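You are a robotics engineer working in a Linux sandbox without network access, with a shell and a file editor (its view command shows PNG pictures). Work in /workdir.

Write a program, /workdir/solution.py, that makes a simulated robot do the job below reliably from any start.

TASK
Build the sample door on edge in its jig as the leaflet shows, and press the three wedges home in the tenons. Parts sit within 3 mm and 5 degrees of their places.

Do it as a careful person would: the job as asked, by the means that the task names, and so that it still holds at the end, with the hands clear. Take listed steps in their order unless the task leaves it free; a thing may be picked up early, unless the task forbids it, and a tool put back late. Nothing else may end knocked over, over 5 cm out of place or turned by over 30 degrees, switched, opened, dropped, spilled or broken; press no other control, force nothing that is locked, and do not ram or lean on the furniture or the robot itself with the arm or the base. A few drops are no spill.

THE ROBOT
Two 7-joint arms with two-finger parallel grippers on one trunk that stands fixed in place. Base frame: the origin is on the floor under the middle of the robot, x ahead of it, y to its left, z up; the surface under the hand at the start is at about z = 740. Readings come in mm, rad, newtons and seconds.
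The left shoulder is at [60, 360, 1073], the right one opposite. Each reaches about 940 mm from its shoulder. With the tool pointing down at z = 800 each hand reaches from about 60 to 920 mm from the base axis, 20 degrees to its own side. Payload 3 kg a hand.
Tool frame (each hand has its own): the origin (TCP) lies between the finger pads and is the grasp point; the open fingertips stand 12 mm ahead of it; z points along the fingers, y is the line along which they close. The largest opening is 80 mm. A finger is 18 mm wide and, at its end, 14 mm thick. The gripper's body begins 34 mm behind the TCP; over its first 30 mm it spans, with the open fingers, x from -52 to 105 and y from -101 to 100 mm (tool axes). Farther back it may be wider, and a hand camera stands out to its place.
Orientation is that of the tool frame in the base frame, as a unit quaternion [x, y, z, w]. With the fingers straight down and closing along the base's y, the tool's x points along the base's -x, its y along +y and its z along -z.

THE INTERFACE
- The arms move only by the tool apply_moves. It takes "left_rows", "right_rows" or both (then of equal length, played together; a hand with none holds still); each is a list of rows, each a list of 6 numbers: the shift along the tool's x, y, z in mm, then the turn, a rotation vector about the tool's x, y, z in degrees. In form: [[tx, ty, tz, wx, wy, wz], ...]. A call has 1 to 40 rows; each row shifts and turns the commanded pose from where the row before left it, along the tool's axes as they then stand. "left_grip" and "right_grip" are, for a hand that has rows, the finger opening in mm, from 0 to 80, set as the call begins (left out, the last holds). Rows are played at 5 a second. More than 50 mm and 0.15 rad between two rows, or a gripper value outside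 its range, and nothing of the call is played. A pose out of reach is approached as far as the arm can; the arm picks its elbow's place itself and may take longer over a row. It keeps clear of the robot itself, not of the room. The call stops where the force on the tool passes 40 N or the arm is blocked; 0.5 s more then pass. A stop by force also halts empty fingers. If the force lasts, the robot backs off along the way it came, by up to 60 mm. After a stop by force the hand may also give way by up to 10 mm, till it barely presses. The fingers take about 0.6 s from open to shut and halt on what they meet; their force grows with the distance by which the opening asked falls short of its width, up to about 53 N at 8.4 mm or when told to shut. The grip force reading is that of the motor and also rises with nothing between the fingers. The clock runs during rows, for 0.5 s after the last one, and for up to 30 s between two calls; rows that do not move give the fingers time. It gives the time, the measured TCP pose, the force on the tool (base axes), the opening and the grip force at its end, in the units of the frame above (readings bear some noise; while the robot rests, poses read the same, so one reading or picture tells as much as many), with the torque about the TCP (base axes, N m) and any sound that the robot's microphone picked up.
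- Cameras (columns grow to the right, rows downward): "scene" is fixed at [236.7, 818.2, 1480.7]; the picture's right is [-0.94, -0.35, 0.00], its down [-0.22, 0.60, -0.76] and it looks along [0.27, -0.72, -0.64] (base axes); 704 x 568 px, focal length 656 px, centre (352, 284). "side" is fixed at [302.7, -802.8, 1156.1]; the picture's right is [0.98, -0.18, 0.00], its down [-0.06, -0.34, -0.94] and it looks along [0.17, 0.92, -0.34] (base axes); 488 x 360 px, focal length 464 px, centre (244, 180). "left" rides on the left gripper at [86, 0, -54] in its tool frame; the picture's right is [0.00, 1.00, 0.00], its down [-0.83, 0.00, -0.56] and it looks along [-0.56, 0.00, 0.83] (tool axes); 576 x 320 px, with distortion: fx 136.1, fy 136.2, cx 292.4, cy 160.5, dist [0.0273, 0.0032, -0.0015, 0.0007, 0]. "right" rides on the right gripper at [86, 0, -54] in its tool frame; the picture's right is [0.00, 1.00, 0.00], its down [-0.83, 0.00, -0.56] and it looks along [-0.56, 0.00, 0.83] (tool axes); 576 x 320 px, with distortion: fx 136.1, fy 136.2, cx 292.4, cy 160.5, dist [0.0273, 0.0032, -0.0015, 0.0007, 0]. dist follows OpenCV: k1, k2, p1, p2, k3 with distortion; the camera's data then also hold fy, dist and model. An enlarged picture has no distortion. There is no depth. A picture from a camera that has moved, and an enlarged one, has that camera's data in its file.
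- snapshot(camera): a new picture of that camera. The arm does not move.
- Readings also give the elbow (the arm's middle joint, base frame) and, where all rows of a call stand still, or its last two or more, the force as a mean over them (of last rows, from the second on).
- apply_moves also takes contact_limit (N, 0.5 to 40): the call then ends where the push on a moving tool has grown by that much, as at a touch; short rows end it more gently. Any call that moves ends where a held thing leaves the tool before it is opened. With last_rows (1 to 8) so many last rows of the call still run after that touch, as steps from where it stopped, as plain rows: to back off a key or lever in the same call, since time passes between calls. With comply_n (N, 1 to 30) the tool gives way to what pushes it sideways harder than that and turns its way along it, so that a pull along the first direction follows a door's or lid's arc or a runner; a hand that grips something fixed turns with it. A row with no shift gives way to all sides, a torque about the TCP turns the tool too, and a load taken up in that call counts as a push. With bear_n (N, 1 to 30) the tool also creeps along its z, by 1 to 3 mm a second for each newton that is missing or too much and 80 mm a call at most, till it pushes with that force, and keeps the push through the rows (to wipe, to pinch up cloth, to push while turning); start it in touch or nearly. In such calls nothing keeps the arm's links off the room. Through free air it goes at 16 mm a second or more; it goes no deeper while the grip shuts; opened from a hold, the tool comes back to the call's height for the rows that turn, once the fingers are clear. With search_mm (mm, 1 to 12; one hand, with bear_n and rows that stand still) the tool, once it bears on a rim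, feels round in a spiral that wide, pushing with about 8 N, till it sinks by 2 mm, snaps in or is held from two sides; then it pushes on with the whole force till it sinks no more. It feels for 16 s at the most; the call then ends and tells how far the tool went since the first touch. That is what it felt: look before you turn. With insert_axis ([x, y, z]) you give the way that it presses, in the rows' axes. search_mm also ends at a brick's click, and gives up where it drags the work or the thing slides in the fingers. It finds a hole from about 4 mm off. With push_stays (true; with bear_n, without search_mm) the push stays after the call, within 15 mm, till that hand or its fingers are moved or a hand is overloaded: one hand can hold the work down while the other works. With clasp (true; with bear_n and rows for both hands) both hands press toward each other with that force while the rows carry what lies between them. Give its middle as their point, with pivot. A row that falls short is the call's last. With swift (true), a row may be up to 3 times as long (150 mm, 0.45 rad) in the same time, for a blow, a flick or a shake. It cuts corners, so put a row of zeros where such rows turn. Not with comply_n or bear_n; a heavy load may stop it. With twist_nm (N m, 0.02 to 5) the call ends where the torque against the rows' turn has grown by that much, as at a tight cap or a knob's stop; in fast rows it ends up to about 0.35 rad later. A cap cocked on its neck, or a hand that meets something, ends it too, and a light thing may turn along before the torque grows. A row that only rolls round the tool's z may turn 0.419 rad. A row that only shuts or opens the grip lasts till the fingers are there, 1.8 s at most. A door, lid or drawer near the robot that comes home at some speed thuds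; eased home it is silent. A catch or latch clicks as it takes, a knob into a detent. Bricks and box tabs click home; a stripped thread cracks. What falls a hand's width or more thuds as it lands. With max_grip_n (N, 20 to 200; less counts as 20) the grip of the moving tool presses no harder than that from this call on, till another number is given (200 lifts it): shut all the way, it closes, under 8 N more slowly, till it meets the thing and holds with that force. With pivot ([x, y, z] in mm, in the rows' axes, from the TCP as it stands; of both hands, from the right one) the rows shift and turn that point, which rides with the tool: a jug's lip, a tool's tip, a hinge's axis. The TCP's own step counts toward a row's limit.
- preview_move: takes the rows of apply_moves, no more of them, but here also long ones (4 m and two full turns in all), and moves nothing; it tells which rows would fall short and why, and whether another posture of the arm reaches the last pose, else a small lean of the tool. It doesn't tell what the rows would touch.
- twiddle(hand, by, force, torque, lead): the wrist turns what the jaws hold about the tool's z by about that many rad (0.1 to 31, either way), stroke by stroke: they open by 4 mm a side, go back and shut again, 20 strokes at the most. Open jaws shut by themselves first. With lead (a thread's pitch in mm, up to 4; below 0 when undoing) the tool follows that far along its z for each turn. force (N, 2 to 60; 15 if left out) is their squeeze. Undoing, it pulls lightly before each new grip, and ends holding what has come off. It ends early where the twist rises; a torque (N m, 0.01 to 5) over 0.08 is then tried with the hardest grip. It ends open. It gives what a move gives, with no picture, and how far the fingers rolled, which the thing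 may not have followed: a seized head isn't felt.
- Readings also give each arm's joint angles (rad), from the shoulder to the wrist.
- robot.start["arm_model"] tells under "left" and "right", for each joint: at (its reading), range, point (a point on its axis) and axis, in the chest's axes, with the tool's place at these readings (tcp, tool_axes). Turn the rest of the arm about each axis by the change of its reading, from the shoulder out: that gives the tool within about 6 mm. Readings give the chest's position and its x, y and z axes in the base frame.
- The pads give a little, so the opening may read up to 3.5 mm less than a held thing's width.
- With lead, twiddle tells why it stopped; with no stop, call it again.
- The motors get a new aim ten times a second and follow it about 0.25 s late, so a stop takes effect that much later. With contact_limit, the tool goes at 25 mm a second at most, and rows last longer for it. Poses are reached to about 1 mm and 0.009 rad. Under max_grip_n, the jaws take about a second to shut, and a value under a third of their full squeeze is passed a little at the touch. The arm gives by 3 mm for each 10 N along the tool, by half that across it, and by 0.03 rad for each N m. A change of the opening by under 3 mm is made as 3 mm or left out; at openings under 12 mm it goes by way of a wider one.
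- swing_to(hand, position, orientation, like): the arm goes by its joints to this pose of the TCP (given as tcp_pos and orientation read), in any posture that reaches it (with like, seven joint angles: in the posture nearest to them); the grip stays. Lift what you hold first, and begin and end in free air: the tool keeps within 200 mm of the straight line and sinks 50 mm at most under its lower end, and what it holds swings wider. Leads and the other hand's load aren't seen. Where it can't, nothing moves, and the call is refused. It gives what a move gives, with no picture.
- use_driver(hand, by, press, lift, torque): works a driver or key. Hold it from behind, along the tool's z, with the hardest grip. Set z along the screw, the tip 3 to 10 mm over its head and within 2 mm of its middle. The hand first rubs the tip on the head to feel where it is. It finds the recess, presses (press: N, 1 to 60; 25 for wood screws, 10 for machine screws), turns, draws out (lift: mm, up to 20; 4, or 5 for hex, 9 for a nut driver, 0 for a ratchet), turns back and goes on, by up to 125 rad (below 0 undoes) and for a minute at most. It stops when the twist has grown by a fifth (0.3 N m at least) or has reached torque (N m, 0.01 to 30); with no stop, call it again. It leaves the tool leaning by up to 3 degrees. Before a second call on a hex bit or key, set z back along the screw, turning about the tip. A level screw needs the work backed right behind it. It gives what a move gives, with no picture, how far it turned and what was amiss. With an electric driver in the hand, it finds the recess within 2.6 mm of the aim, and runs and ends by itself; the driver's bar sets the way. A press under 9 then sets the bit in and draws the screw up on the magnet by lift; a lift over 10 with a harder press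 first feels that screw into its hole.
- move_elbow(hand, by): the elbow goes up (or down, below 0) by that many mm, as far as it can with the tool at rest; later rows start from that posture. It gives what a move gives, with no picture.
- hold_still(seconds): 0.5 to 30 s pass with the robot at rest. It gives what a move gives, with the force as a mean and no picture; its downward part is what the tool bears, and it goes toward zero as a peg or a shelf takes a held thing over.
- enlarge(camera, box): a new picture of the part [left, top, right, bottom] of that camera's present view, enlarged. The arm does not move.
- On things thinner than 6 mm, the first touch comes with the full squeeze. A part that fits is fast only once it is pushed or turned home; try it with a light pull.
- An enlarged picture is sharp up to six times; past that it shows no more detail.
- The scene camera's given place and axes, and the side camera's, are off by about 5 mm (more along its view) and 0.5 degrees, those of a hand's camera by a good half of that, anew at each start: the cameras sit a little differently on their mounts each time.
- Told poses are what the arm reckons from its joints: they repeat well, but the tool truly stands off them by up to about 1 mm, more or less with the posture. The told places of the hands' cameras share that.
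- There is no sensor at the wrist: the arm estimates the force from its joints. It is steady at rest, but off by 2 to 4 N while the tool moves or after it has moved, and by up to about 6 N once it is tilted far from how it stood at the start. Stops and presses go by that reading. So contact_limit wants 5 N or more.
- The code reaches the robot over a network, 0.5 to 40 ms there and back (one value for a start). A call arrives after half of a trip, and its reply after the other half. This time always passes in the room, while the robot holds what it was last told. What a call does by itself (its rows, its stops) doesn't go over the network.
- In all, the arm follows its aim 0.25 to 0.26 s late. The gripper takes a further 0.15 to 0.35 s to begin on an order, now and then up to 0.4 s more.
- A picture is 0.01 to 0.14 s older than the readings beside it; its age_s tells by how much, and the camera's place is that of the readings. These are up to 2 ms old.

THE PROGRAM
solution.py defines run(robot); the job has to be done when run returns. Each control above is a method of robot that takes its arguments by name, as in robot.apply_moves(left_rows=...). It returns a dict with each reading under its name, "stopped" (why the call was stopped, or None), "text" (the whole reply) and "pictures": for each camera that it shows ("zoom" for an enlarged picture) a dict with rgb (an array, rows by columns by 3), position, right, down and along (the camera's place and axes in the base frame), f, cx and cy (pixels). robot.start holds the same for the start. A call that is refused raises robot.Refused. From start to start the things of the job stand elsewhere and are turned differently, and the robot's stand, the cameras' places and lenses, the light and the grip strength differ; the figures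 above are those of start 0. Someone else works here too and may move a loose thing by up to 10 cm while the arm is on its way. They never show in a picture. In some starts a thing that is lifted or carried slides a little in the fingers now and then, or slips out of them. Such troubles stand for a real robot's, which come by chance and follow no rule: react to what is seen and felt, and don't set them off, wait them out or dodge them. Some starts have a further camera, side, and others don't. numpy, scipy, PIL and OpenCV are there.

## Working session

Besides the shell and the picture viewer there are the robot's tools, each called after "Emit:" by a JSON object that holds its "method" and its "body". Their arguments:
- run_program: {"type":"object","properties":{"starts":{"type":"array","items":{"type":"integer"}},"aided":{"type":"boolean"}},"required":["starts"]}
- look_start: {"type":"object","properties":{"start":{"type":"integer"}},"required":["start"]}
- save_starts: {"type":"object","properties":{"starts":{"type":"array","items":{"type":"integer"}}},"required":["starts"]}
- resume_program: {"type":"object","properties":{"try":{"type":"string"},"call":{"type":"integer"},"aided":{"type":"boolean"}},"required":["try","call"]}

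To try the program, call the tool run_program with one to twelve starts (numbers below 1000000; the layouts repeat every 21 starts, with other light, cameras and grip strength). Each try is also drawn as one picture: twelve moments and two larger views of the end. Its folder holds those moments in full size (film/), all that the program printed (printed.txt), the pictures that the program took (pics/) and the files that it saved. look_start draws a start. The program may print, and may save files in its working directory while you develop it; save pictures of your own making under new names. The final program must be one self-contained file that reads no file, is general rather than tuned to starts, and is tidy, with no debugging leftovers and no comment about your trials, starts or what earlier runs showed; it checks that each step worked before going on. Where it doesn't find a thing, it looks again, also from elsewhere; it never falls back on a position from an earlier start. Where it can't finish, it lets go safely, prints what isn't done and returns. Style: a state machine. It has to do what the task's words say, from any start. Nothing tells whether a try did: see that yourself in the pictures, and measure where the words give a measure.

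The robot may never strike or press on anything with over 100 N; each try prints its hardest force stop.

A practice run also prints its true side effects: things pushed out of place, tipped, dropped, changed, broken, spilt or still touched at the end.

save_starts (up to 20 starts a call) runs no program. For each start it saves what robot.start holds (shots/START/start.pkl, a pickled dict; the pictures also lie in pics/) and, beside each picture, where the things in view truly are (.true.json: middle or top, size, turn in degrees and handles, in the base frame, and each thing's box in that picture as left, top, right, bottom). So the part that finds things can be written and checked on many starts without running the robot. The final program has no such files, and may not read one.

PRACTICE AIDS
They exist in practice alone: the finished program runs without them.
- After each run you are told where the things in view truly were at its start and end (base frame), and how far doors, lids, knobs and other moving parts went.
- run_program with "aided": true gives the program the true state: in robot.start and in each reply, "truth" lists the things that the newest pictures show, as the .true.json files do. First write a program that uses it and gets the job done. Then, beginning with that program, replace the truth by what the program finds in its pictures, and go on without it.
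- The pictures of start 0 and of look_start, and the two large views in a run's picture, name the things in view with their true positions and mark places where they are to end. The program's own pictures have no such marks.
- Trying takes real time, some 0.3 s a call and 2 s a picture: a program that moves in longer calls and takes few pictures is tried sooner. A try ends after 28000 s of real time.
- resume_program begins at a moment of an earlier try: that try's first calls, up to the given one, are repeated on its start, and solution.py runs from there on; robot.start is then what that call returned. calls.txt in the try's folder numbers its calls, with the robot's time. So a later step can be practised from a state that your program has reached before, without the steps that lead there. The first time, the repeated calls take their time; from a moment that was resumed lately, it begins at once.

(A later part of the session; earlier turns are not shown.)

```bash
cd /workdir && cat src/40_arm* src/50_finding*
```

```text
# ---------------------------------------------------------------- arms

DOWN = frame(np.diag([-1.0, 1.0, -1.0]))
READY = np.array([0.0, 0.0, 0.0, 2.1, 0.0, 1.0, 0.0])


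class Trouble(Exception):
    """A step did not go as planned."""


def rotation_errors(wanted, actual):
    return Rotation.from_matrix(wanted @ actual.transpose(0, 2, 1)).as_rotvec()


class Arm:
    """One arm: its kinematics, its latest readings and what it holds."""

    def __init__(self, name, start):
        self.name, self.side = name, 1 if name == "left" else -1
        model = start["arm_model"][name]
        chest = frame(np.transpose(start["chest axes"]), start["chest position"])
        self.zero, (self.low, self.high) = np.array(model["at"]), np.transpose(model["range"])
        self.pivots, self.axes = moved(chest, model["point"]), unit(model["axis"]) @ chest[:3, :3].T
        self.tool_zero = chest @ frame(Rotation.from_matrix(np.transpose(model["tool_axes"])).as_matrix(),
                                       model["tcp"])
        self.read(start)
        picture = start["pictures"][name]
        axes = Rotation.from_matrix(np.column_stack([picture["right"], picture["down"], picture["along"]]))
        self.mount = inverse(frame(self.tool_zero[:3, :3], self.tool[:3, 3])) @ frame(
            axes.as_matrix(), picture["position"])
        self.camera = Camera(name, picture)
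        self.rest = shift(300, 450 * self.side, BENCH_HEIGHT + 390) @ DOWN
        self.rest_joints = self.postures(self.rest)[0]
        self.held, self.grip = None, None       # the held thing and its pose in the tool frame

    def read(self, reply):
        self.tool = frame(Rotation.from_quat(reply[self.name + "_orientation"]).as_matrix(),
                          reply[self.name + "_tcp_pos"])
        self.joints = np.array(reply[self.name + "_joint angles"])
        self.opening = reply[self.name + "_gripper_width"]
        self.force = np.array(reply[self.name + "_ft_force"])

    def forward(self, joints):
        """For rows of joint angles: tool poses, and each joint's pivot and axis."""
        joints = np.atleast_2d(joints)
        axes, place = np.eye(3)[None], np.zeros((1, 3))
        pivots, directions = np.empty((2, len(joints), 7, 3))
        for i, (pivot, axis) in enumerate(zip(self.pivots, self.axes)):
            pivots[:, i], directions[:, i] = axes @ pivot + place, axes @ axis
            angle, cross = (joints[:, i] - self.zero[i])[:, None, None], np.cross(np.eye(3), axis)
            axes = axes @ (np.eye(3) + np.sin(angle) * cross + (1 - np.cos(angle)) * (cross @ cross))
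            place = pivots[:, i] - axes @ pivot
        tools = np.tile(np.eye(4), (len(joints), 1, 1))
        tools[:, :3, :3], tools[:, :3, 3] = axes @ self.tool_zero[:3, :3], axes @ self.tool_zero[:3, 3] + place
        return tools, pivots, directions

    def solve(self, tools, joints, rounds=25):
        """Joint angles for the tool poses, from the given ones on, and which poses were reached."""
        tools = np.reshape(tools, (-1, 4, 4))
        joints = np.array(np.broadcast_to(joints, (len(tools), 7)))
        for count in range(rounds + 1):
            now, pivots, axes = self.forward(joints)
            error = np.hstack([(tools[:, :3, 3] - now[:, :3, 3]) / 300,
                               rotation_errors(tools[:, :3, :3], now[:, :3, :3])])
            size = np.linalg.norm(error, axis=1, keepdims=True)
            if count == rounds:
                return joints, size[:, 0] < 0.004
            rates = np.concatenate([np.cross(axes, now[:, None, :3, 3] - pivots) / 300, axes], axis=2)
            ease = (READY - joints) * (0.15, 0, 0.15, 0, 0.05, 0, 0) * (count < rounds - 4)
            rest = error * np.minimum(1, 0.6 / np.maximum(size, 1e-9)) - (ease[:, None] @ rates)[:, 0]
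            square = rates.transpose(0, 2, 1) @ rates + 0.004 * np.eye(6)
            joints = np.clip(joints + ease + (rates @ np.linalg.solve(square, rest[..., None]))[..., 0],
                             self.low, self.high)

    def postures(self, tools):
        """An easy posture for each tool pose and its strain, which is infinite out of reach."""
        tools = np.reshape(tools, (-1, 4, 4))
        seeds = np.tile(READY, (len(tools), 1))
        wrist = tools[:, :3, 3] - 200 * tools[:, :3, 2] - self.pivots[0]
        seeds[:, 0] = np.arctan2(wrist[:, 1], wrist[:, 0]) * np.sign(self.axes[0, 2])
        now, _, axes = self.forward(seeds)
        spin = Rotation.from_matrix(tools[:, :3, :3] @ now[:, :3, :3].transpose(0, 2, 1)).as_quat()
        roll = 2 * np.arctan2((spin[:, :3] * axes[:, 6]).sum(1), spin[:, 3])
        middle = (self.low[6] + self.high[6]) / 2
        seeds[:, 6] = np.clip((roll - middle + np.pi) % (2 * np.pi) - np.pi + middle, self.low[6], self.high[6])
        joints, reached = self.solve(tools, seeds)
        return joints, np.where(reached, self.strain(joints), np.inf)

    def reach_costs(self, tools, costs, obstacles):
        """The costs with the strain of each pose added; infinite out of reach or where a link is blocked."""
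        costs, free = np.array(costs, float), np.flatnonzero(np.isfinite(costs))
        if len(free):
            joints, strain = self.postures(tools[free])
            costs[free] += np.where(least_gaps(self.link_boxes(joints)[:, 1:], obstacles) > 5, strain, np.inf)
        return costs

    def strain(self, joints):
        """Grows as joints near their ends or the elbow nears the stretch."""
        room = np.minimum(joints - self.low, self.high - joints)
        room[:, 3] = np.minimum(room[:, 3], joints[:, 3] - 0.55)
        cost = (np.maximum(0.5 - room, 0) ** 2).sum(1) * 12 + 0.15 * joints[:, 4] ** 2
        return np.where(room.min(1) > 0.1, cost, np.inf)

    def link_boxes(self, joints):
        """For rows of joint angles, boxes round the upper arm, the forearm and the wrist."""
        shoulder, elbow, wrist = self.forward(joints)[1][:, [0, 3, 4]].transpose(1, 0, 2)
        along = unit(wrist - elbow)
        return np.stack([rod_box(shoulder, elbow, 70), rod_box(elbow - 60 * along, wrist - 150 * along, 70),
                         rod_box(wrist - 150 * along, wrist + 55 * along, 72)], 1)

    def boxes(self, tool=None, joints=None):
        """Boxes round the whole arm, as it stands or in the given posture."""
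        tool, joints = (self.tool, self.joints) if tool is None else (tool, joints)
        return np.vstack([moved_boxes(tool, hand_boxes(self.opening)), self.link_boxes(joints)[0], self.base_box()])

    def base_box(self):
        return rod_box(self.pivots[0] - 340 * Z, self.pivots[0] + 70 * Z, 95)

    def gaps(self, tools, obstacles, opening=None, load=None, joints=None):
        """For each tool pose, the least gap from the obstacles to the hand, its load and (with joints) the links."""
        tools = np.reshape(tools, (-1, 4, 4))
        sets = [moved_boxes(tools, hand_boxes(self.opening if opening is None else opening))]
        if load is not None:
            sets.append(moved_boxes(tools, load))
        if joints is not None:
            sets.append(self.link_boxes(joints)[:, 1:])
        return least_gaps(np.concatenate(sets, 1), obstacles)

    def load(self):
        return None if self.held is None else self.held.boxes(self.grip)

    def route(self, goal, obstacles):
        """Tool poses that lead to the goal posture clear of the obstacles, or None."""
        ends = np.array([self.joints, goal])
        tools = self.forward(ends)[0]
        needed = min(15.0, 0.85 * self.gaps(tools, obstacles, None, self.load(), ends).min())
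        needed = min(needed, needed / 0.7)
        top = tools[:, 2, 3].max()
        vias = [[]]
        for height in (0, 50, 110, 180):
            for back in (0, 80, 160):
                lifted = [shift(-back, 0, top + height - tool[2, 3]) @ tool for tool in tools]
                joints, reached = self.solve(lifted, ends)
                vias += [[joints[i] for i in pick] for pick in ((0,), (1,), (0, 1)) if reached[list(pick)].all()]
        chance = np.random.default_rng(0)
        vias += [list(ends + chance.normal(0, spread, (2, 7))) for spread in np.linspace(0.15, 0.5, 80)]
        for via in vias:
            stops = np.clip([self.joints, *via, goal], self.low, self.high)
            joints = np.vstack([np.linspace(a, b, 2 + int(self.travel(a, b) / 12))[1:]
                                for a, b in zip(stops, stops[1:])])
            path = self.forward(joints)[0]
            if all(self.gaps(path[k::3], obstacles, None, self.load(), joints[k::3]).min() >= needed
                   for k in range(min(3, len(path)))):
                return path
        return None

    def travel(self, a, b):
        """Roughly how far the hand's corners move between two postures."""
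        tools = self.forward(np.linspace(a, b, 5))[0]
        return sum(max(d, 3.5 * angle) for d, angle in map(apart, tools, tools[1:]))


# ---------------------------------------------------------------- finding things

def plane_pixels(view, origin, step):
    """The homography from a level grid, columns along x and rows along y, to the picture."""
    back = inverse(view.pose)
    local = np.column_stack([back[:3, 0] * step, back[:3, 1] * step, moved(back, origin)])
    return np.array([[view.f, 0, view.centre[0]], [0, view.f, view.centre[1]], [0, 0, 1]]) @ local


def on_plane(view, image, origin, step, size, free):
    """A one-channel image as it falls on a level grid; 0 outside the picture and beyond its free depths."""
    warp = plane_pixels(view, origin, step)
    depth = np.add.outer(np.arange(size[1], dtype=np.float32) * np.float32(warp[2, 1]) + np.float32(warp[2, 2]),
                         np.arange(size[0], dtype=np.float32) * np.float32(warp[2, 0]))
    image, free = (cv2.warpPerspective(each, warp, size, flags=cv2.INTER_NEAREST | cv2.WARP_INVERSE_MAP)
                   for each in (image, free))
    return image * ((depth > 25) & (depth < free))


def depths(view, boxes, coarse=4):
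    """For each pixel, the depth at which the boxes begin."""
    size = view.size // coarse
    pixels = (np.stack(np.meshgrid(*map(np.arange, size)), -1).reshape(-1, 2) + 0.5) * coarse - 0.5
    rays = view.rays(pixels)
    depth = np.minimum(rays_into_boxes(view.pose[:3, 3], rays, boxes), 1e4) * (rays @ view.pose[:3, 2])
    depth = cv2.erode(depth.reshape(size[::-1]).astype(np.float32), np.ones((3, 3)))
    return cv2.resize(depth, tuple(view.size), interpolation=cv2.INTER_NEAREST)


def colour_share(views, colour, origin, step, size, boxes=()):
    """For each cell of a level grid, the share of the views that show the colour, and their number."""
    has, seen = np.zeros((2, size[1], size[0]), np.float32)
    for view in views:
        state = on_plane(view, view.mask(colour) + 1, origin, step, size, depths(view, np.vstack([view.blockers, *boxes])))
        has += state == 3
        seen += state > 0
    return has / np.maximum(seen, 1), seen


def find_bench(views):
    """The bench's frame, from the pattern of grey fixtures on its green top, and how well it matches."""
    origin, step, size, half = np.array([-300.0, -1200.0, BENCH_HEIGHT + 18]), 5.0, (360, 480), 115
    grey = colour_share(views, "grey", origin, step, size)[0] - colour_share(views, "green", origin, step, size)[0]
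    best = (-np.inf, None)
    for yaw in np.arange(-40, 41, 2):
        pattern = np.zeros((2 * half + 1,) * 2, np.float32)
        patches = [(block(-200, 120, -430, 460, 0, 0), -1)] + [
            (moved(pose, SHAPES[name].corners), 2) for name, pose in FIXTURES.items()]
        for corners, value in patches:
            cells = np.rint(moved(turn(Z, yaw), corners)[:, :2] / step + half).astype(np.int32)
            cv2.fillConvexPoly(pattern, cv2.convexHull(cells), value)
        match = cv2.filter2D(grey, -1, pattern / np.abs(pattern).sum(), borderType=cv2.BORDER_CONSTANT)
        _, score, _, (i, j) = cv2.minMaxLoc(match)
        if score > best[0]:
            best = score, shift(origin[0] + i * step, origin[1] + j * step, BENCH_HEIGHT) @ turn(Z, yaw)
    return best[1], best[0]


def posed_points(poses, points):
    return points.astype(np.float32) @ poses[:, :3, :3].transpose(0, 2, 1) + poses[:, None, :3, 3]


def climb(score, poses, spread, keep, rounds=24):
    """Improve poses by random twists of a shrinking spread, dropping the worst.  Returns the best first."""
    chance, poses = np.random.default_rng(0), np.array(poses, np.float32)
    values = score(poses)
    for count, scale in zip(np.geomspace(min(len(poses), 12 * keep), keep, rounds), np.geomspace(1, 0.12, rounds)):
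        order = np.argsort(-values)[:int(count)]
        poses, values = poses[order], values[order]
        twists = chance.normal(0, scale * spread, (len(poses) * 8, 6)) * (chance.random((len(poses) * 8, 6)) < 0.5)
        steps = np.tile(np.eye(4, dtype=np.float32), (len(twists), 1, 1))
        steps[:, :3, :3], steps[:, :3, 3] = Rotation.from_rotvec(twists[:, 3:]).as_matrix(), twists[:, :3]
        trials = poses[:, None] @ steps.reshape(-1, 8, 4, 4)
        tried = score(trials.reshape(-1, 4, 4)).reshape(-1, 8)
        better = tried.max(1) > values
        poses[better], values[better] = trials[better, tried.argmax(1)[better]], tried.max(1)[better]
    order = np.argsort(-values)
    return poses[order].astype(float), values[order]


def find_leaflet(views, bench):
    """The leaflet's pose, from its white sheet against the green top, and how well it matches."""
    across = np.linspace(-200, 200, 11)
    groups = [([(0.57 * z, y, z) for y in across for z in (5, 14)], "white"),
              ([(0.57 * z, y, z) for y in across for z in (40, 80, 140)], "white"),
              ([(x, y, 0) for y in across for x in (-5, -20)], "green")]
    for side, (y, colour) in itertools.product((-1, 1), ((203, "white"), (217, "green"))):
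        groups.append(([(0.57 * z, side * y, z) for z in (0, 8, 16, 25, 40, 60)], colour))

    def score(poses):
        total = 0
        for points, colour in groups:
            points = posed_points(poses, np.array(points))
            votes = {"white": 0.5, "green": 0.5}
            for view in views:
                pixels, depth = view.project(points)
                for name in votes:
                    votes[name] += (view.holds(pixels, depth) & (view.coloured(name, pixels) == 1)).sum(1)
            total += np.log(0.1 + votes[colour] / sum(votes.values())) / len(groups)
        return np.exp(total) - 0.1

    seeds = [bench @ shift(x, y) @ turn(Z, yaw) for x, y, yaw
             in itertools.product(range(60, 260, 15), range(-200, 201, 20), range(-18, 19, 6))]
    poses, values = climb(score, seeds, np.array([8, 15, 0, 0, 0, 0.05]), 4, 12)
    return poses[0], values[0]


class Hull:
    """The room over the bench that looks like one colour from all sides and that no known thing explains."""

    STEP, HEIGHT = 3.5, 180.0

    def __init__(self, views, colour, area, known):
        self.views, self.low = views, area.min(0)
        size = np.ceil(np.r_[(area.max(0) - self.low)[:2], self.HEIGHT] / self.STEP).astype(int)
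        self.low[2] += self.STEP / 2
        self.against, has = np.zeros((2, *size[::-1]), np.uint8)
        boxes = [thing.boxes() for thing in known]
        for view in views:
            free, state = depths(view, np.vstack([view.blockers, *boxes])), view.mask(colour) + 1
            for k in range(size[2]):
                plane = self.low + k * self.STEP * Z, self.STEP, tuple(size[:2])
                seen = on_plane(view, state, *plane, free)
                has[k] += seen == 3
                self.against[k] += seen == 1
        self.cells = np.nonzero((has >= 2) & (self.against <= (has >= 4)))
        self.points = self.low + np.column_stack(self.cells[::-1]) * self.STEP
        self.votes = np.zeros((len(views), len(self.points)), bool)
        for view, votes in zip(views, self.votes):
            pixels, depth = view.project(self.points)
            votes[:] = view.holds(pixels, depth) & (view.coloured(colour, pixels) == 1)
        self.solid = np.zeros(self.against.shape, bool)
        self.fresh, self.field = None, None
        self.explain([thing for thing in known if thing.shape.colour == colour], known)

    def explain(self, things, solids):
        """Give the pixels that show these things no more say, and keep the search out of the solids."""
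        for view, votes in zip(self.views, self.votes):
            if things and votes.any():
                boxes, eye = np.vstack([thing.boxes() for thing in things]), view.pose[:3, 3]
                boxes[:, 3:6] += 1.5
                votes[votes] = np.isinf(rays_into_boxes(eye, unit(self.points[votes] - eye), boxes))
        for box in (box for thing in solids for box in thing.boxes()):
            axes = box[6:].reshape(3, 3)
            reach = np.abs(axes) @ box[3:6]
            low, high = (np.clip((box[:3] + side * reach - self.low) / self.STEP + 0.5, 0, self.solid.shape[::-1])
                         .astype(int) for side in (-1, 1))
            window = tuple(slice(a, b) for a, b in zip(low[::-1], high[::-1]))
            places = self.low + np.moveaxis(np.mgrid[window][::-1], 0, -1) * self.STEP
            self.solid[window] |= (np.abs((places - box[:3]) @ axes) < box[3:6] - 1).all(-1)
        self.fresh = np.minimum(self.votes.sum(0), 4) / 4 * ~self.solid[self.cells]
        field = np.zeros(self.solid.shape, np.float32)
        field[self.cells] = self.fresh
        field -= np.where(self.solid, 1, 0.4 * np.minimum(self.against, 2))
        self.field = np.pad(ndimage.gaussian_filter(field, 0.6), 1, constant_values=-0.8)

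    def values(self, poses, points):
        cells = (posed_points(poses, points) - self.low.astype(np.float32)) / self.STEP + 1.5
        i, j, k = np.moveaxis(np.clip(cells.astype(int), 0, np.array(self.field.shape[::-1]) - 1), -1, 0)
        return self.field[k, j, i]

    def guesses(self, shape, count):
        """Up to so many different poses in which the shape fills the hull well."""
        chance, size = np.random.default_rng(0), shape.high - shape.low
        weights = self.fresh ** 2
        if weights.sum() < 5:
            return []
        a, b = self.points[chance.choice(len(weights), (2, 300000), p=weights / weights.sum())]
        length = np.linalg.norm(b - a, axis=1)
        pairs = np.flatnonzero((length > 0.4 * size.max()) & (length < size.max())
                               & (np.abs(b - a)[:, 2] < 0.9 * length))[:6000]
        if not len(pairs):
            return []
        along = unit(b - a)[pairs]
        side = unit(np.cross(Z, along))
        side = np.where(chance.random((len(pairs), 1)) < 0.5, side, np.cross(along, side))
        seeds = np.tile(np.eye(4), (len(pairs), 1, 1))
        seeds[:, :3, :3] = np.roll(np.stack([along, side, np.cross(along, side)], -1), size.argmax(), -1)
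        seeds[:, :3, 3] = (a + b)[pairs] / 2
        spread = np.r_[size / 25 + 2, np.where(size == size.max(), 0.3, 14 / size.max())]
        inner, shell = shape.lattice(-2.5), shape.lattice(7.0)
        shell = shell[shape.outside(shell) > 6]
        poses, values = climb(lambda trials: self.values(trials, inner).mean(1)
                              - 0.7 * np.maximum(self.values(trials, shell), 0).mean(1), seeds, spread, 40)
        found = []
        for pose, value in zip(poses, values):
            if value > max(0.05, 0.5 * values[0]) and all(apart(pose, other)[0] > 15 for other in found):
                found.append(pose)
        return found[:count]


def showing(views, thing):
    """The views that hold a good part of the thing."""
    points = moved(thing.pose, thing.shape.points[::4])
    return [view for view in views if view.holds(*view.project(points)).mean() > 0.15]


def place_exactly(views, thing, others, reaches=(5.0, 1.5), spread=FREE):
    """Fit one thing.  Returns the support of each of its visible edge points."""
    return supports(fit(showing(views, thing), [thing], {thing: (thing.pose, spread)}, others, reaches)[0], thing)


def coloured_share(views, thing, others):
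    """How much of the thing's visible surface has its colour, and from how many points that is told."""
    points, votes = moved(thing.pose, thing.shape.lattice(-2.5)), []
    for view in views:
        pixels, depth = view.project(points)
        inside, eye = view.holds(pixels, depth, 2), view.pose[:3, 3]
        if inside.any():
            rays = unit(points[inside] - eye)
            way = thing.cast(eye, rays)
            hit = np.isfinite(way)
            if hit.any():
                clear = view.unhidden(eye + rays[hit] * way[hit, None], others)
                votes += list(view.coloured(thing.shape.colour, pixels[inside][hit][clear]))
    return np.mean(votes) if votes else 0.0, len(votes)


def quality(support):
    return support.sum() / (len(support) + 15)


def evidence(support):
    """Edges that are there speak for a guess, missing ones against it."""
    return (support - 0.35).sum()


def variants(names, pose):
    """The things of these kinds, each way round, whose bodies have the same outline in that pose."""
    middle = shift(*SHAPES[names[0]].boxes[0, :3])
    return [Thing(name, SHAPES[name], pose @ middle @ flip @ inverse(middle))
            for name in names for flip in SHAPES[name].flips]


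def pick_out(hull, names, known):
    """The best thing of one of these like-sized kinds in the hull, and how well it is borne out."""
    shape = SHAPES[names[0]]
    long = (shape.high - shape.low).argmax()
    best = (None, 0.0)
    for guess in hull.guesses(shape, 5):
        others = [thing for thing in known if box_gaps(thing.boxes(), moved_boxes(guess, shape.boxes)).min() < 60]
        level = np.degrees(np.arctan2(guess[2, long - 1], guess[2, long - 2]))
        trials = [Thing(names[0], shape, guess @ turn(np.eye(3)[long], level + roll)) for roll in range(0, 180, 30)]
        rough = max(trials, key=lambda thing: quality(place_exactly(hull.views, thing, others, (7.0, 4.0, 2.0))))
        fits = [(thing, place_exactly(hull.views, thing, others, (3.0, 1.5))) for thing in variants(names, rough.pose)]
        thing, support = max(fits, key=lambda pair: evidence(pair[1]) * (1 + 0.08 * pair[0].pose[2, 2]))
        value = quality(support) * np.clip(0.6 + hull.values(thing.pose[None], shape.lattice(-2.5)).mean(), 0, 1)
        if value > best[1]:
            best = thing, value
        if value > 0.66:
            break
    return best


def levelled(pose):
    """The pose with its most upright axis set exactly upright, if it nearly is."""
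    axis = pose[:3, np.abs(pose[2, :3]).argmax()]
    swing = np.cross(axis * np.sign(axis[2]), Z)
    return frame(rotation(swing) @ pose[:3, :3], pose[:3, 3]) if np.linalg.norm(swing) < 0.2 else pose


def groove_darkness(views, rail, side):
    """How much darker than its lips the middle of one narrow side of a rail looks, as a log ratio."""
    seen = Thing("lock rail", SHAPES["lock rail"], rail.pose)
    value = quality(place_exactly(views, seen, (), (6.0, 3.0, 1.2), np.array([3, 3, 3, 0.02, 0.02, 0.02])))
    ratios = []
    for view, z in itertools.product(views, range(-62, 45, 3)):
        points = moved(seen.pose, [(18 * side, y, z) for y in (-8, 8, -3.3, 0, 3.3)])
        pixels, depth = view.project(points)
        if view.holds(pixels, depth, 2).all() and view.unhidden(points, ()).all():
            light = np.log([cv2.getRectSubPix(view.rgb, (3, 3), tuple(pixel)).mean() + 3 for pixel in pixels])
            ratios.append(light[:2].min() - np.sort(light[2:])[:2].mean())
    note(f"groove side {side} q {value:.2f} n {len(ratios)} dark {np.percentile(ratios, (20, 50, 80)) if ratios else 0}", views=views, things=[seen])
    if value < 0.3 or len(ratios) < 6:
        raise Trouble("the rail's side cannot be made out")
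    return np.median(ratios)


def in_slots(views, poses, names, known):
    """The things of these kinds that stand in the slots of a rack."""
    trials, found = [Thing(names[0], SHAPES[names[0]], pose) for pose in poses], []
    top = trials[0].shape.lattice(-2.5)
    for trial in trials:
        points, votes = moved(trial.pose, top[top[:, 2] > 0]), {name: [] for name in names}
        for view in views:
            pixels, depth = view.project(points)
            seen = view.holds(pixels, depth)
            if seen.any():
                seen &= view.unhidden(points, [other for other in trials + known if other is not trial])
                for name in names:
                    votes[name] += list(view.coloured(SHAPES[name].colour, pixels[seen]))
        share, name = max((sum(votes[name]) / (len(votes[name]) + 2), name) for name in names)
        note(f"slot {name} {share:.2f}")
        if share > 0.45:
            found.append(Thing(name, SHAPES[name], trial.pose))
    for thing in found:
        place_exactly(views, thing, found + known, (3.0, 1.2), np.array([0.7, 0.7, 0.5, 0.02, 0.01, 0.01]))
    return found
```

```bash
cd /workdir && cat src/55_grasps* src/60_cell*
```

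```text
# ---------------------------------------------------------------- grasps

# Where the fingers may pinch each family of parts: closing axis, width, places.
STILE_SITES = [(x, 0, 0) for x in (0, -20, 20, -45, 45, -70, 70, -95, 95, -115, 115, -148, 148)]
RAIL_SITES, TENON_SITES = [(0, 0, z) for z in (-57, -35, -10, 15, 38)], [(0, 0, 61), (0, 0, -80)]
SITES = {"stile": [(Y, 22, STILE_SITES + [(x, 0, 9) for x, _, _ in STILE_SITES]), (Z, 36, STILE_SITES)],
         "rail": [(X, 36, RAIL_SITES), (Y, 22, RAIL_SITES), (Y, 9, TENON_SITES), (X, 22, TENON_SITES)],
         "board": [(Y, 9, [(x, 0, z) for x in (0, -8, 8, -16, 16, -24, 24, -40, 40) for z in (-13, 13)]),
                   (Z, 43.4, [(x, 0, 0) for x in (0, -20, 20, -40, 40)])],
         "wedge": [(Y, 8.6, [(0, 0, z) for z in (13, 8, 0, -11)]), (X, 13.9, [(0, 0, 11)])]}
PAD = np.array([(x, 0, z) for x in np.linspace(-7.5, 7.5, 5) for z in np.linspace(-3.5, 10.5, 5)])
PAD_MIDDLE = 3.5


def along_z(poses, distance):
    return offset(poses, poses[..., :3, 2] * distance)


class Grasps:
    """Tool poses in a part's frame before and after the fingers shut, widths, and costs for weak holds.

    The two poses differ where the hand comes rolled, so that the fingers turn the part to lie flat on them.
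    """

    def __init__(self, poses, holds, widths, costs):
        self.poses, self.holds, self.widths, self.costs = poses, holds, widths, costs

    def __getitem__(self, index):
        return Grasps(self.poses[index], self.holds[index], self.widths[index], self.costs[index])


def pad_shares(shape, poses, axis, width):
    """How much of the worse pad lies on the part."""
    points, closing = posed_points(poses, PAD), poses[:, None, :3, 1]
    shares = []
    for side in (1, -1):
        way = (side * width / 2 - points @ axis) / (closing @ axis)
        inside = shape.outside((points + way[..., None] * closing).reshape(-1, 3)) < 0
        shares.append(inside.reshape(len(poses), -1).mean(1))
    return np.min(shares, axis=0)


@functools.cache
def grasps_of(name, rolls=(0,)):
    shape, sets = SHAPES[name], []
    for (axis, width, places), roll in itertools.product(SITES[family(name)], rolls):
        across = np.roll(axis, 1)
        turns = np.array([frame(np.column_stack([np.cross(side * axis, across), side * axis, across])) @ turn(Y, angle)
                          @ shift(z=-PAD_MIDDLE - back) for side in (1, -1) for angle in range(0, 360, 15)
                          for back in ((0, 3.5, 7) if roll == 0 else (0, 2, 4, 6, 8))])
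        holds, poses = (np.vstack([shift(*place) @ turn(shape.length_axis, angle) @ turns for place in places])
                        for angle in (0, roll))
        share = pad_shares(shape, poses, axis, width - (6.0 if name == "wedge" else 2.0))
        boxes = moved_boxes(holds, hand_boxes(width + 6))
        good = ((share > 0.23) & (least_gaps(boxes[:, :len(FINGERS)], shape.boxes) > 0.9)
                & (least_gaps(boxes[:, len(FINGERS):], shape.boxes) > 4))
        lever = np.linalg.norm(holds[:, :3, 3], axis=1) * (0.016 if family(name) == "stile" else 0.006)
        costs = lever ** 2 + 2.5 * (1 - share) ** 2 + abs(roll) / 10
        sets.append((poses[good], holds[good], np.full(good.sum(), width + 0.3 * abs(roll)), costs[good]))
    return Grasps(*map(np.concatenate, zip(*sets)))


def way_in(tools):
    """Unit vectors along which the open hand comes to a grasp: along its fingers and from above."""
    closing = tools[..., :3, 1]
    return unit(unit(closing * closing[..., 2:] - Z) + tools[..., :3, 2])


def free_grasps(pose, grasps, obstacles):
    """For each grasp of a part that lies in that pose: its cost, infinite if blocked, and the opening to come with."""
    tools = pose @ grasps.poses
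    costs, openings = np.full(len(tools), np.inf), np.zeros(len(tools))
    left = np.flatnonzero(tools[:, 2, 2] < -0.1)
    for play, need, cost in ((13, 4, 0), (7, 3, 0.5), (3.5, 1.5, 1.5), (1.2, 0.4, 4)):
        opening = np.minimum(grasps.widths[left] + 2 * play, 80)
        boxes = moved_boxes(tools[left], hand_boxes(opening))
        body = least_gaps(boxes[:, len(FINGERS):], obstacles, 15)
        fingers = least_gaps(boxes[:, :len(FINGERS)], obstacles, 5)
        free = (body > 3) & (fingers > min(need, 1.5))
        for back in (15, 35, 60):
            before = offset(tools[left[free]], -back * way_in(tools[left[free]]))
            free[free] = least_gaps(moved_boxes(before, hand_boxes(opening[free])), obstacles, 5) > need
        costs[left[free]] = (cost + 0.1 * (15 - body) + 0.1 * (5 - fingers))[free]
        openings[left[free]] = opening[free]
        left = left[~free & (body > 3)]
    return costs + grasps.costs + 1.5 * (1 + tools[:, 2, 2]), openings

# ---------------------------------------------------------------- the robot in its workplace

STATIONS = ({"left": (((-230, 90, 330), (-30, 40)), ((80, 380, 310), (60, 200)), ((-200, 430, 330), (-20, 330))),
             "right": (((-20, -40, 350), (20, -20)), ((60, -300, 320), (20, -60)), ((-220, -330, 330), (-60, -200)))},
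            {"left": (((90, 100, 340), (60, 0)), ((-60, 280, 330), (0, 300)), ((160, 450, 340), (150, 330))),
             "right": (((-250, -120, 330), (-80, 0)), ((110, -150, 350), (70, -60)), ((-40, -430, 330), (0, -300)))})


class Cell:
    """The robot, the things round it and the plain means to move and look among them."""

    def __init__(self, robot):
        self.robot, self.sounds = robot, ""
        self.arms = [Arm(name, robot.start) for name in ("left", "right")]
        self.bench, self.things = None, []

    def other(self, arm):
        return self.arms[arm is self.arms[0]]

    def take(self, reply):
        self.sounds += str(reply.get("heard", ""))
        for arm in self.arms:
            arm.read(reply)
            if arm.held:
                arm.held.pose = arm.tool @ arm.grip
        return reply["stopped"]

    def room(self, skip=()):
        """Boxes round the furniture and round all things but the skipped and the held ones."""
        if self.bench is None:
            return np.array([as_box(block(0, 1500, -1500, 1500, 0, BENCH_HEIGHT + 60))])
        held = [arm.held for arm in self.arms]
        return np.vstack([moved_boxes(self.bench, SURROUNDINGS)]
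                         + [thing.boxes() for thing in self.things if thing not in skip and thing not in held])

    def room_for(self, arm, skip=()):
        """What the arm has to keep clear of once the other one rests."""
        other = self.other(arm)
        return np.vstack([self.room(skip), other.boxes(other.rest, other.rest_joints), arm.base_box()])

    def obstacles(self, arm, skip=()):
        other = self.other(arm)
        load = [other.held.boxes()] if other.held and other.held not in (*skip, arm.held) else []
        return np.vstack([self.room(skip), other.boxes(), arm.base_box(), *load])

    # -- moving

    @staticmethod
    def rows(poses):
        twists = [to_twist(inverse(a) @ b) for a, b in zip(poses, poses[1:])]
        return [[*map(float, twist[:3]), *map(float, np.degrees(twist[3:]))] for twist in twists]

    def follow(self, arm, poses, **options):
        """Take the tool through the poses.  Returns why it stopped, or None."""
        rows = self.rows([arm.tool, *poses])
        for first in range(0, len(rows), 40):
            stopped = self.take(self.robot.apply_moves(**{arm.name + "_rows": rows[first:first + 40]}, **options))
            if stopped:
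                return stopped
        return None

    def straight(self, arm, tool, step=20.0, **options):
        return self.follow(arm, between(arm.tool, tool, step, step / 4), **options)

    def set_grip(self, arm, opening, **options):
        return self.follow(arm, [arm.tool], **{arm.name + "_grip": float(opening)}, **options)

    def try_travel(self, arm, tool):
        """Go round all obstacles to a pose in free air.  False if the hand does not get there."""
        joints, strain = arm.postures(tool)
        if not np.isfinite(strain[0]):
            return False
        path, other = arm.route(joints[0], self.obstacles(arm)), self.other(arm)
        if path is None and not other.held and arm.route(joints[0], self.room_for(arm)) is not None:
            path = arm.route(joints[0], self.obstacles(arm)) if self.park(other) else None
        if path is None:
            note(f"no way for {arm.name}")
            return False
        poses = [arm.tool]
        for pose, following in zip(path, path[1:]):
            distance, angle = apart(poses[-1], following)
            if distance > (30 if arm.held else 42) or angle > 7.5 or len(poses) == 1:
                poses += between(poses[-1], pose, 45, 8)
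        stopped = self.follow(arm, poses[1:] + between(poses[-1], tool, 15, 4))
        if stopped:
            raise Trouble(f"the {arm.name} hand was stopped on its way: {stopped}")
        distance, angle = apart(arm.tool, tool)
        note(f"travel {arm.name} left {distance:.1f} {angle:.1f} joints {arm.joints} planned {joints[0]}", quiet=distance < 8 and angle < 3)
        if distance > 8 or angle > 3:
            return False
        if distance > 1.5 or angle > 0.6:
            self.straight(arm, tool)
        return True

    def travel(self, arm, tool):
        if not self.try_travel(arm, tool):
            raise Trouble(f"the {arm.name} hand does not get to its next place")

    def park(self, arm):
        """Send an arm to its resting place.  False if it is there already."""
        if apart(arm.tool, arm.rest)[0] < 10:
            return False
        self.travel(arm, arm.rest)
        return True

    # -- looking

    def shoot(self, arm, points, fineness, most=4):
        """Enlarged pictures that cover the points at about that many mm a pixel."""
        camera = arm.camera
        local = moved(inverse(arm.tool @ arm.mount @ camera.pose), points)
        pixels = camera.pixels(local)
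        inside = (local[:, 2] > 25) & (pixels > 0).all(1) & (pixels < camera.size * (1, 0.9)).all(1)
        if not inside.any():
            return []
        pixels, depth = pixels[inside], np.median(local[inside, 2])
        low, high = pixels.min(0) - 4, pixels.max(0) + 4
        zoom = np.clip(depth / camera.lens[0, 0] / fineness, 1, 6)
        while True:
            counts = np.ceil((high - low) * zoom / camera.size - 0.02).astype(int)
            cells = np.unique(((pixels - low) / (high - low) * counts).astype(int), axis=0)
            if len(cells) <= most:
                break
            zoom *= 0.93
        half = camera.size / np.clip((camera.size * counts / (high - low)).min(), 1, 6) / 2
        blockers = np.vstack([moved_boxes(arm.tool, hand_boxes(arm.opening + 1)), self.other(arm).boxes()])
        blockers = np.delete(blockers, [11, 12], 0)     # the camera itself and its stalk
        station, views = Posed(), []
        for cell in cells:
            middle = np.clip(low + (cell + 0.5) * (high - low) / counts, half, camera.size - half)
            box = np.rint([*(middle - half), *(middle + half)]).astype(int).tolist()
            views.append(View(self.robot.enlarge(camera=arm.name, box=box)["pictures"]["zoom"],
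                              camera, station, blockers))
        return views

    def viewpoints(self, arm, target, eyes):
        """Tool poses with the camera at one of the eyes and the target well in its picture, and their costs."""
        turns = np.array([(turn(Z, yaw) @ turn(Y, pitch) @ turn(X, roll) @ DOWN)[:3, :3] for yaw, pitch, roll
                          in itertools.product(range(0, 360, 20), (-30, -15, 0, 15, 30), (-20, 0, 20))])
        tools, costs = [], []
        for eye, cost in eyes:
            sight = (target - eye) @ (turns @ arm.mount[:3, :3])
            across, down = (sight[:, :2] / np.maximum(sight[:, 2:], 1)).T
            for i in np.flatnonzero((np.abs(across) < 0.7) & (down > -0.7) & (down < 0.05)):
                tools.append(frame(turns[i], eye - turns[i] @ arm.mount[:3, 3]))
                costs.append(cost + across[i] ** 2 + 2 * (down[i] + 0.3) ** 2 + 2 * (1 + turns[i, 2, 2]))
        return np.array(tools).reshape(-1, 4, 4), np.array(costs)

    def aim(self, arm, target, eyes, wanted=None, hiding=(), keep_off=()):
        """Bring the camera to the best of the eyes, [(place, cost)], from which it sees the wanted points."""
        tools, costs = self.viewpoints(arm, target, eyes)
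        if not len(tools):
            return False
        joints, strain = arm.postures(tools)
        costs = costs + strain + 0.25 * np.abs(joints - arm.joints).max(1)
        obstacles, ranked = np.vstack([self.obstacles(arm), *keep_off]), []
        hiding = np.vstack([self.other(arm).boxes(), *hiding])
        for i in np.argsort(costs)[:400]:
            if not np.isfinite(costs[i]) or len(ranked) > 2 and costs[i] > min(ranked)[0]:
                break
            if arm.gaps(tools[i], obstacles, None, arm.load(), joints[i])[0] > 22:
                hidden = 0.0
                if wanted is not None:
                    eye = (tools[i] @ arm.mount)[:3, 3]
                    boxes = np.vstack([hiding, moved_boxes(tools[i], hand_boxes(arm.opening)[:7])])
                    hidden = np.mean(rays_into_boxes(eye, unit(wanted - eye), boxes)
                                     < np.linalg.norm(wanted - eye, axis=1) - 3)
                ranked.append((costs[i] + 4 * hidden, i))
        return any(self.try_travel(arm, tools[i]) for _, i in sorted(ranked)[:3])

    def thing(self, name):
        return next(thing for thing in self.things if thing.name == name)

    def area_points(self, area=WORK_AREA):
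        low, high = area.min(0), area.max(0)
        return moved(self.bench, [(x, y, 15) for x in np.arange(low[0], high[0], 30)
                                  for y in np.arange(low[1], high[1], 30)])

    def first_look(self):
        """Find the bench, its fixtures and the leaflet from high above."""
        ground = np.array([(x, y, BENCH_HEIGHT) for x in range(250, 1151, 50) for y in range(-650, 651, 50)])
        for arm in self.arms:
            self.straight(arm, raised(arm.tool, max(0, BENCH_HEIGHT + 400 - arm.tool[2, 3])), 35)
        views = []
        for x, y in ((470, 230), (560, 380), (380, 330)):
            for arm in self.arms:
                self.travel(arm, shift(x, y * arm.side, BENCH_HEIGHT + 400) @ turn(Y, -15) @ DOWN)
            for arm in self.arms:
                new = self.shoot(arm, ground, 1.8, 4)
                arm.camera.balance([view.rgb for view in new])
                views += new
            bench, match = find_bench(views)
            leaflet, leaflet_match = find_leaflet(views, bench)
            note(f"bench {match:.2f} {bench[:3, 3].round()} leaflet {leaflet_match:.2f} {leaflet[:3, 3].round()}")
            if match > 0.4 and leaflet_match > 0.7:
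                self.bench = bench
                self.things = [Thing(name, SHAPES[name], bench @ pose) for name, pose in FIXTURES.items()]
                self.things.append(Thing("leaflet", SHAPES["leaflet"], leaflet))
                return views
        raise Trouble("the jig was not found")

    def survey(self, stations):
        """Pictures of the whole work area from each arm's stations, given as eye and target on the bench."""
        views, area = [], self.area_points()
        for arm in self.arms:
            self.park(self.other(arm))
            for eye, target in stations[arm.name]:
                eye, target = moved(self.bench, [eye, (*target, 0)])
                eyes = [(eye + (dx, 0, dz), (abs(dx) + dz) / 100) for dx in (0, -70, 70, -140) for dz in (0, 70)]
                if self.aim(arm, target, eyes):
                    near = np.linalg.norm((area - (eye + target) / 2)[:, :2], axis=1) < 430
                    views += self.shoot(arm, area[near], 1.0, 4)
        return views

    def calibrate(self, views):
        """Fit the fixtures, the leaflet and the cameras' mounts to the views."""
        priors = {thing: (thing.pose, np.array([6, 6, 2, 0.002, 0.002, 0.02])) for thing in self.things}
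        priors.update({arm.camera: (np.eye(4), MOUNT_ERROR) for arm in self.arms})
        fit(views, self.things, {**priors, **station_priors(views)}, (), (9.0, 4.0, 1.5))
        self.bench = self.thing("jig").pose @ inverse(FIXTURES["jig"])

    def close_look(self, arm, things, middle, radius, fineness=0.3, most=3):
        """Pictures of as much of the things as lies within the radius of the middle."""
        points = np.vstack([moved(thing.pose, thing.shape.points) for thing in things])
        return self.shoot(arm, points[np.linalg.norm(points - middle, axis=1) < radius], fineness, most)

    def arm_error(self, views, references):
        """Maps true poses to the poses that the arm tells where it took the views."""
        view = views[0]
        fit(views, references, {view.station: (np.eye(4), 2 * ARM_ERROR)}, self.things, (4.0, 2.0, 1.0))
        error = view.told @ view.camera.pose @ inverse(view.pose)
        view.station.pose = np.eye(4)
        return error
```

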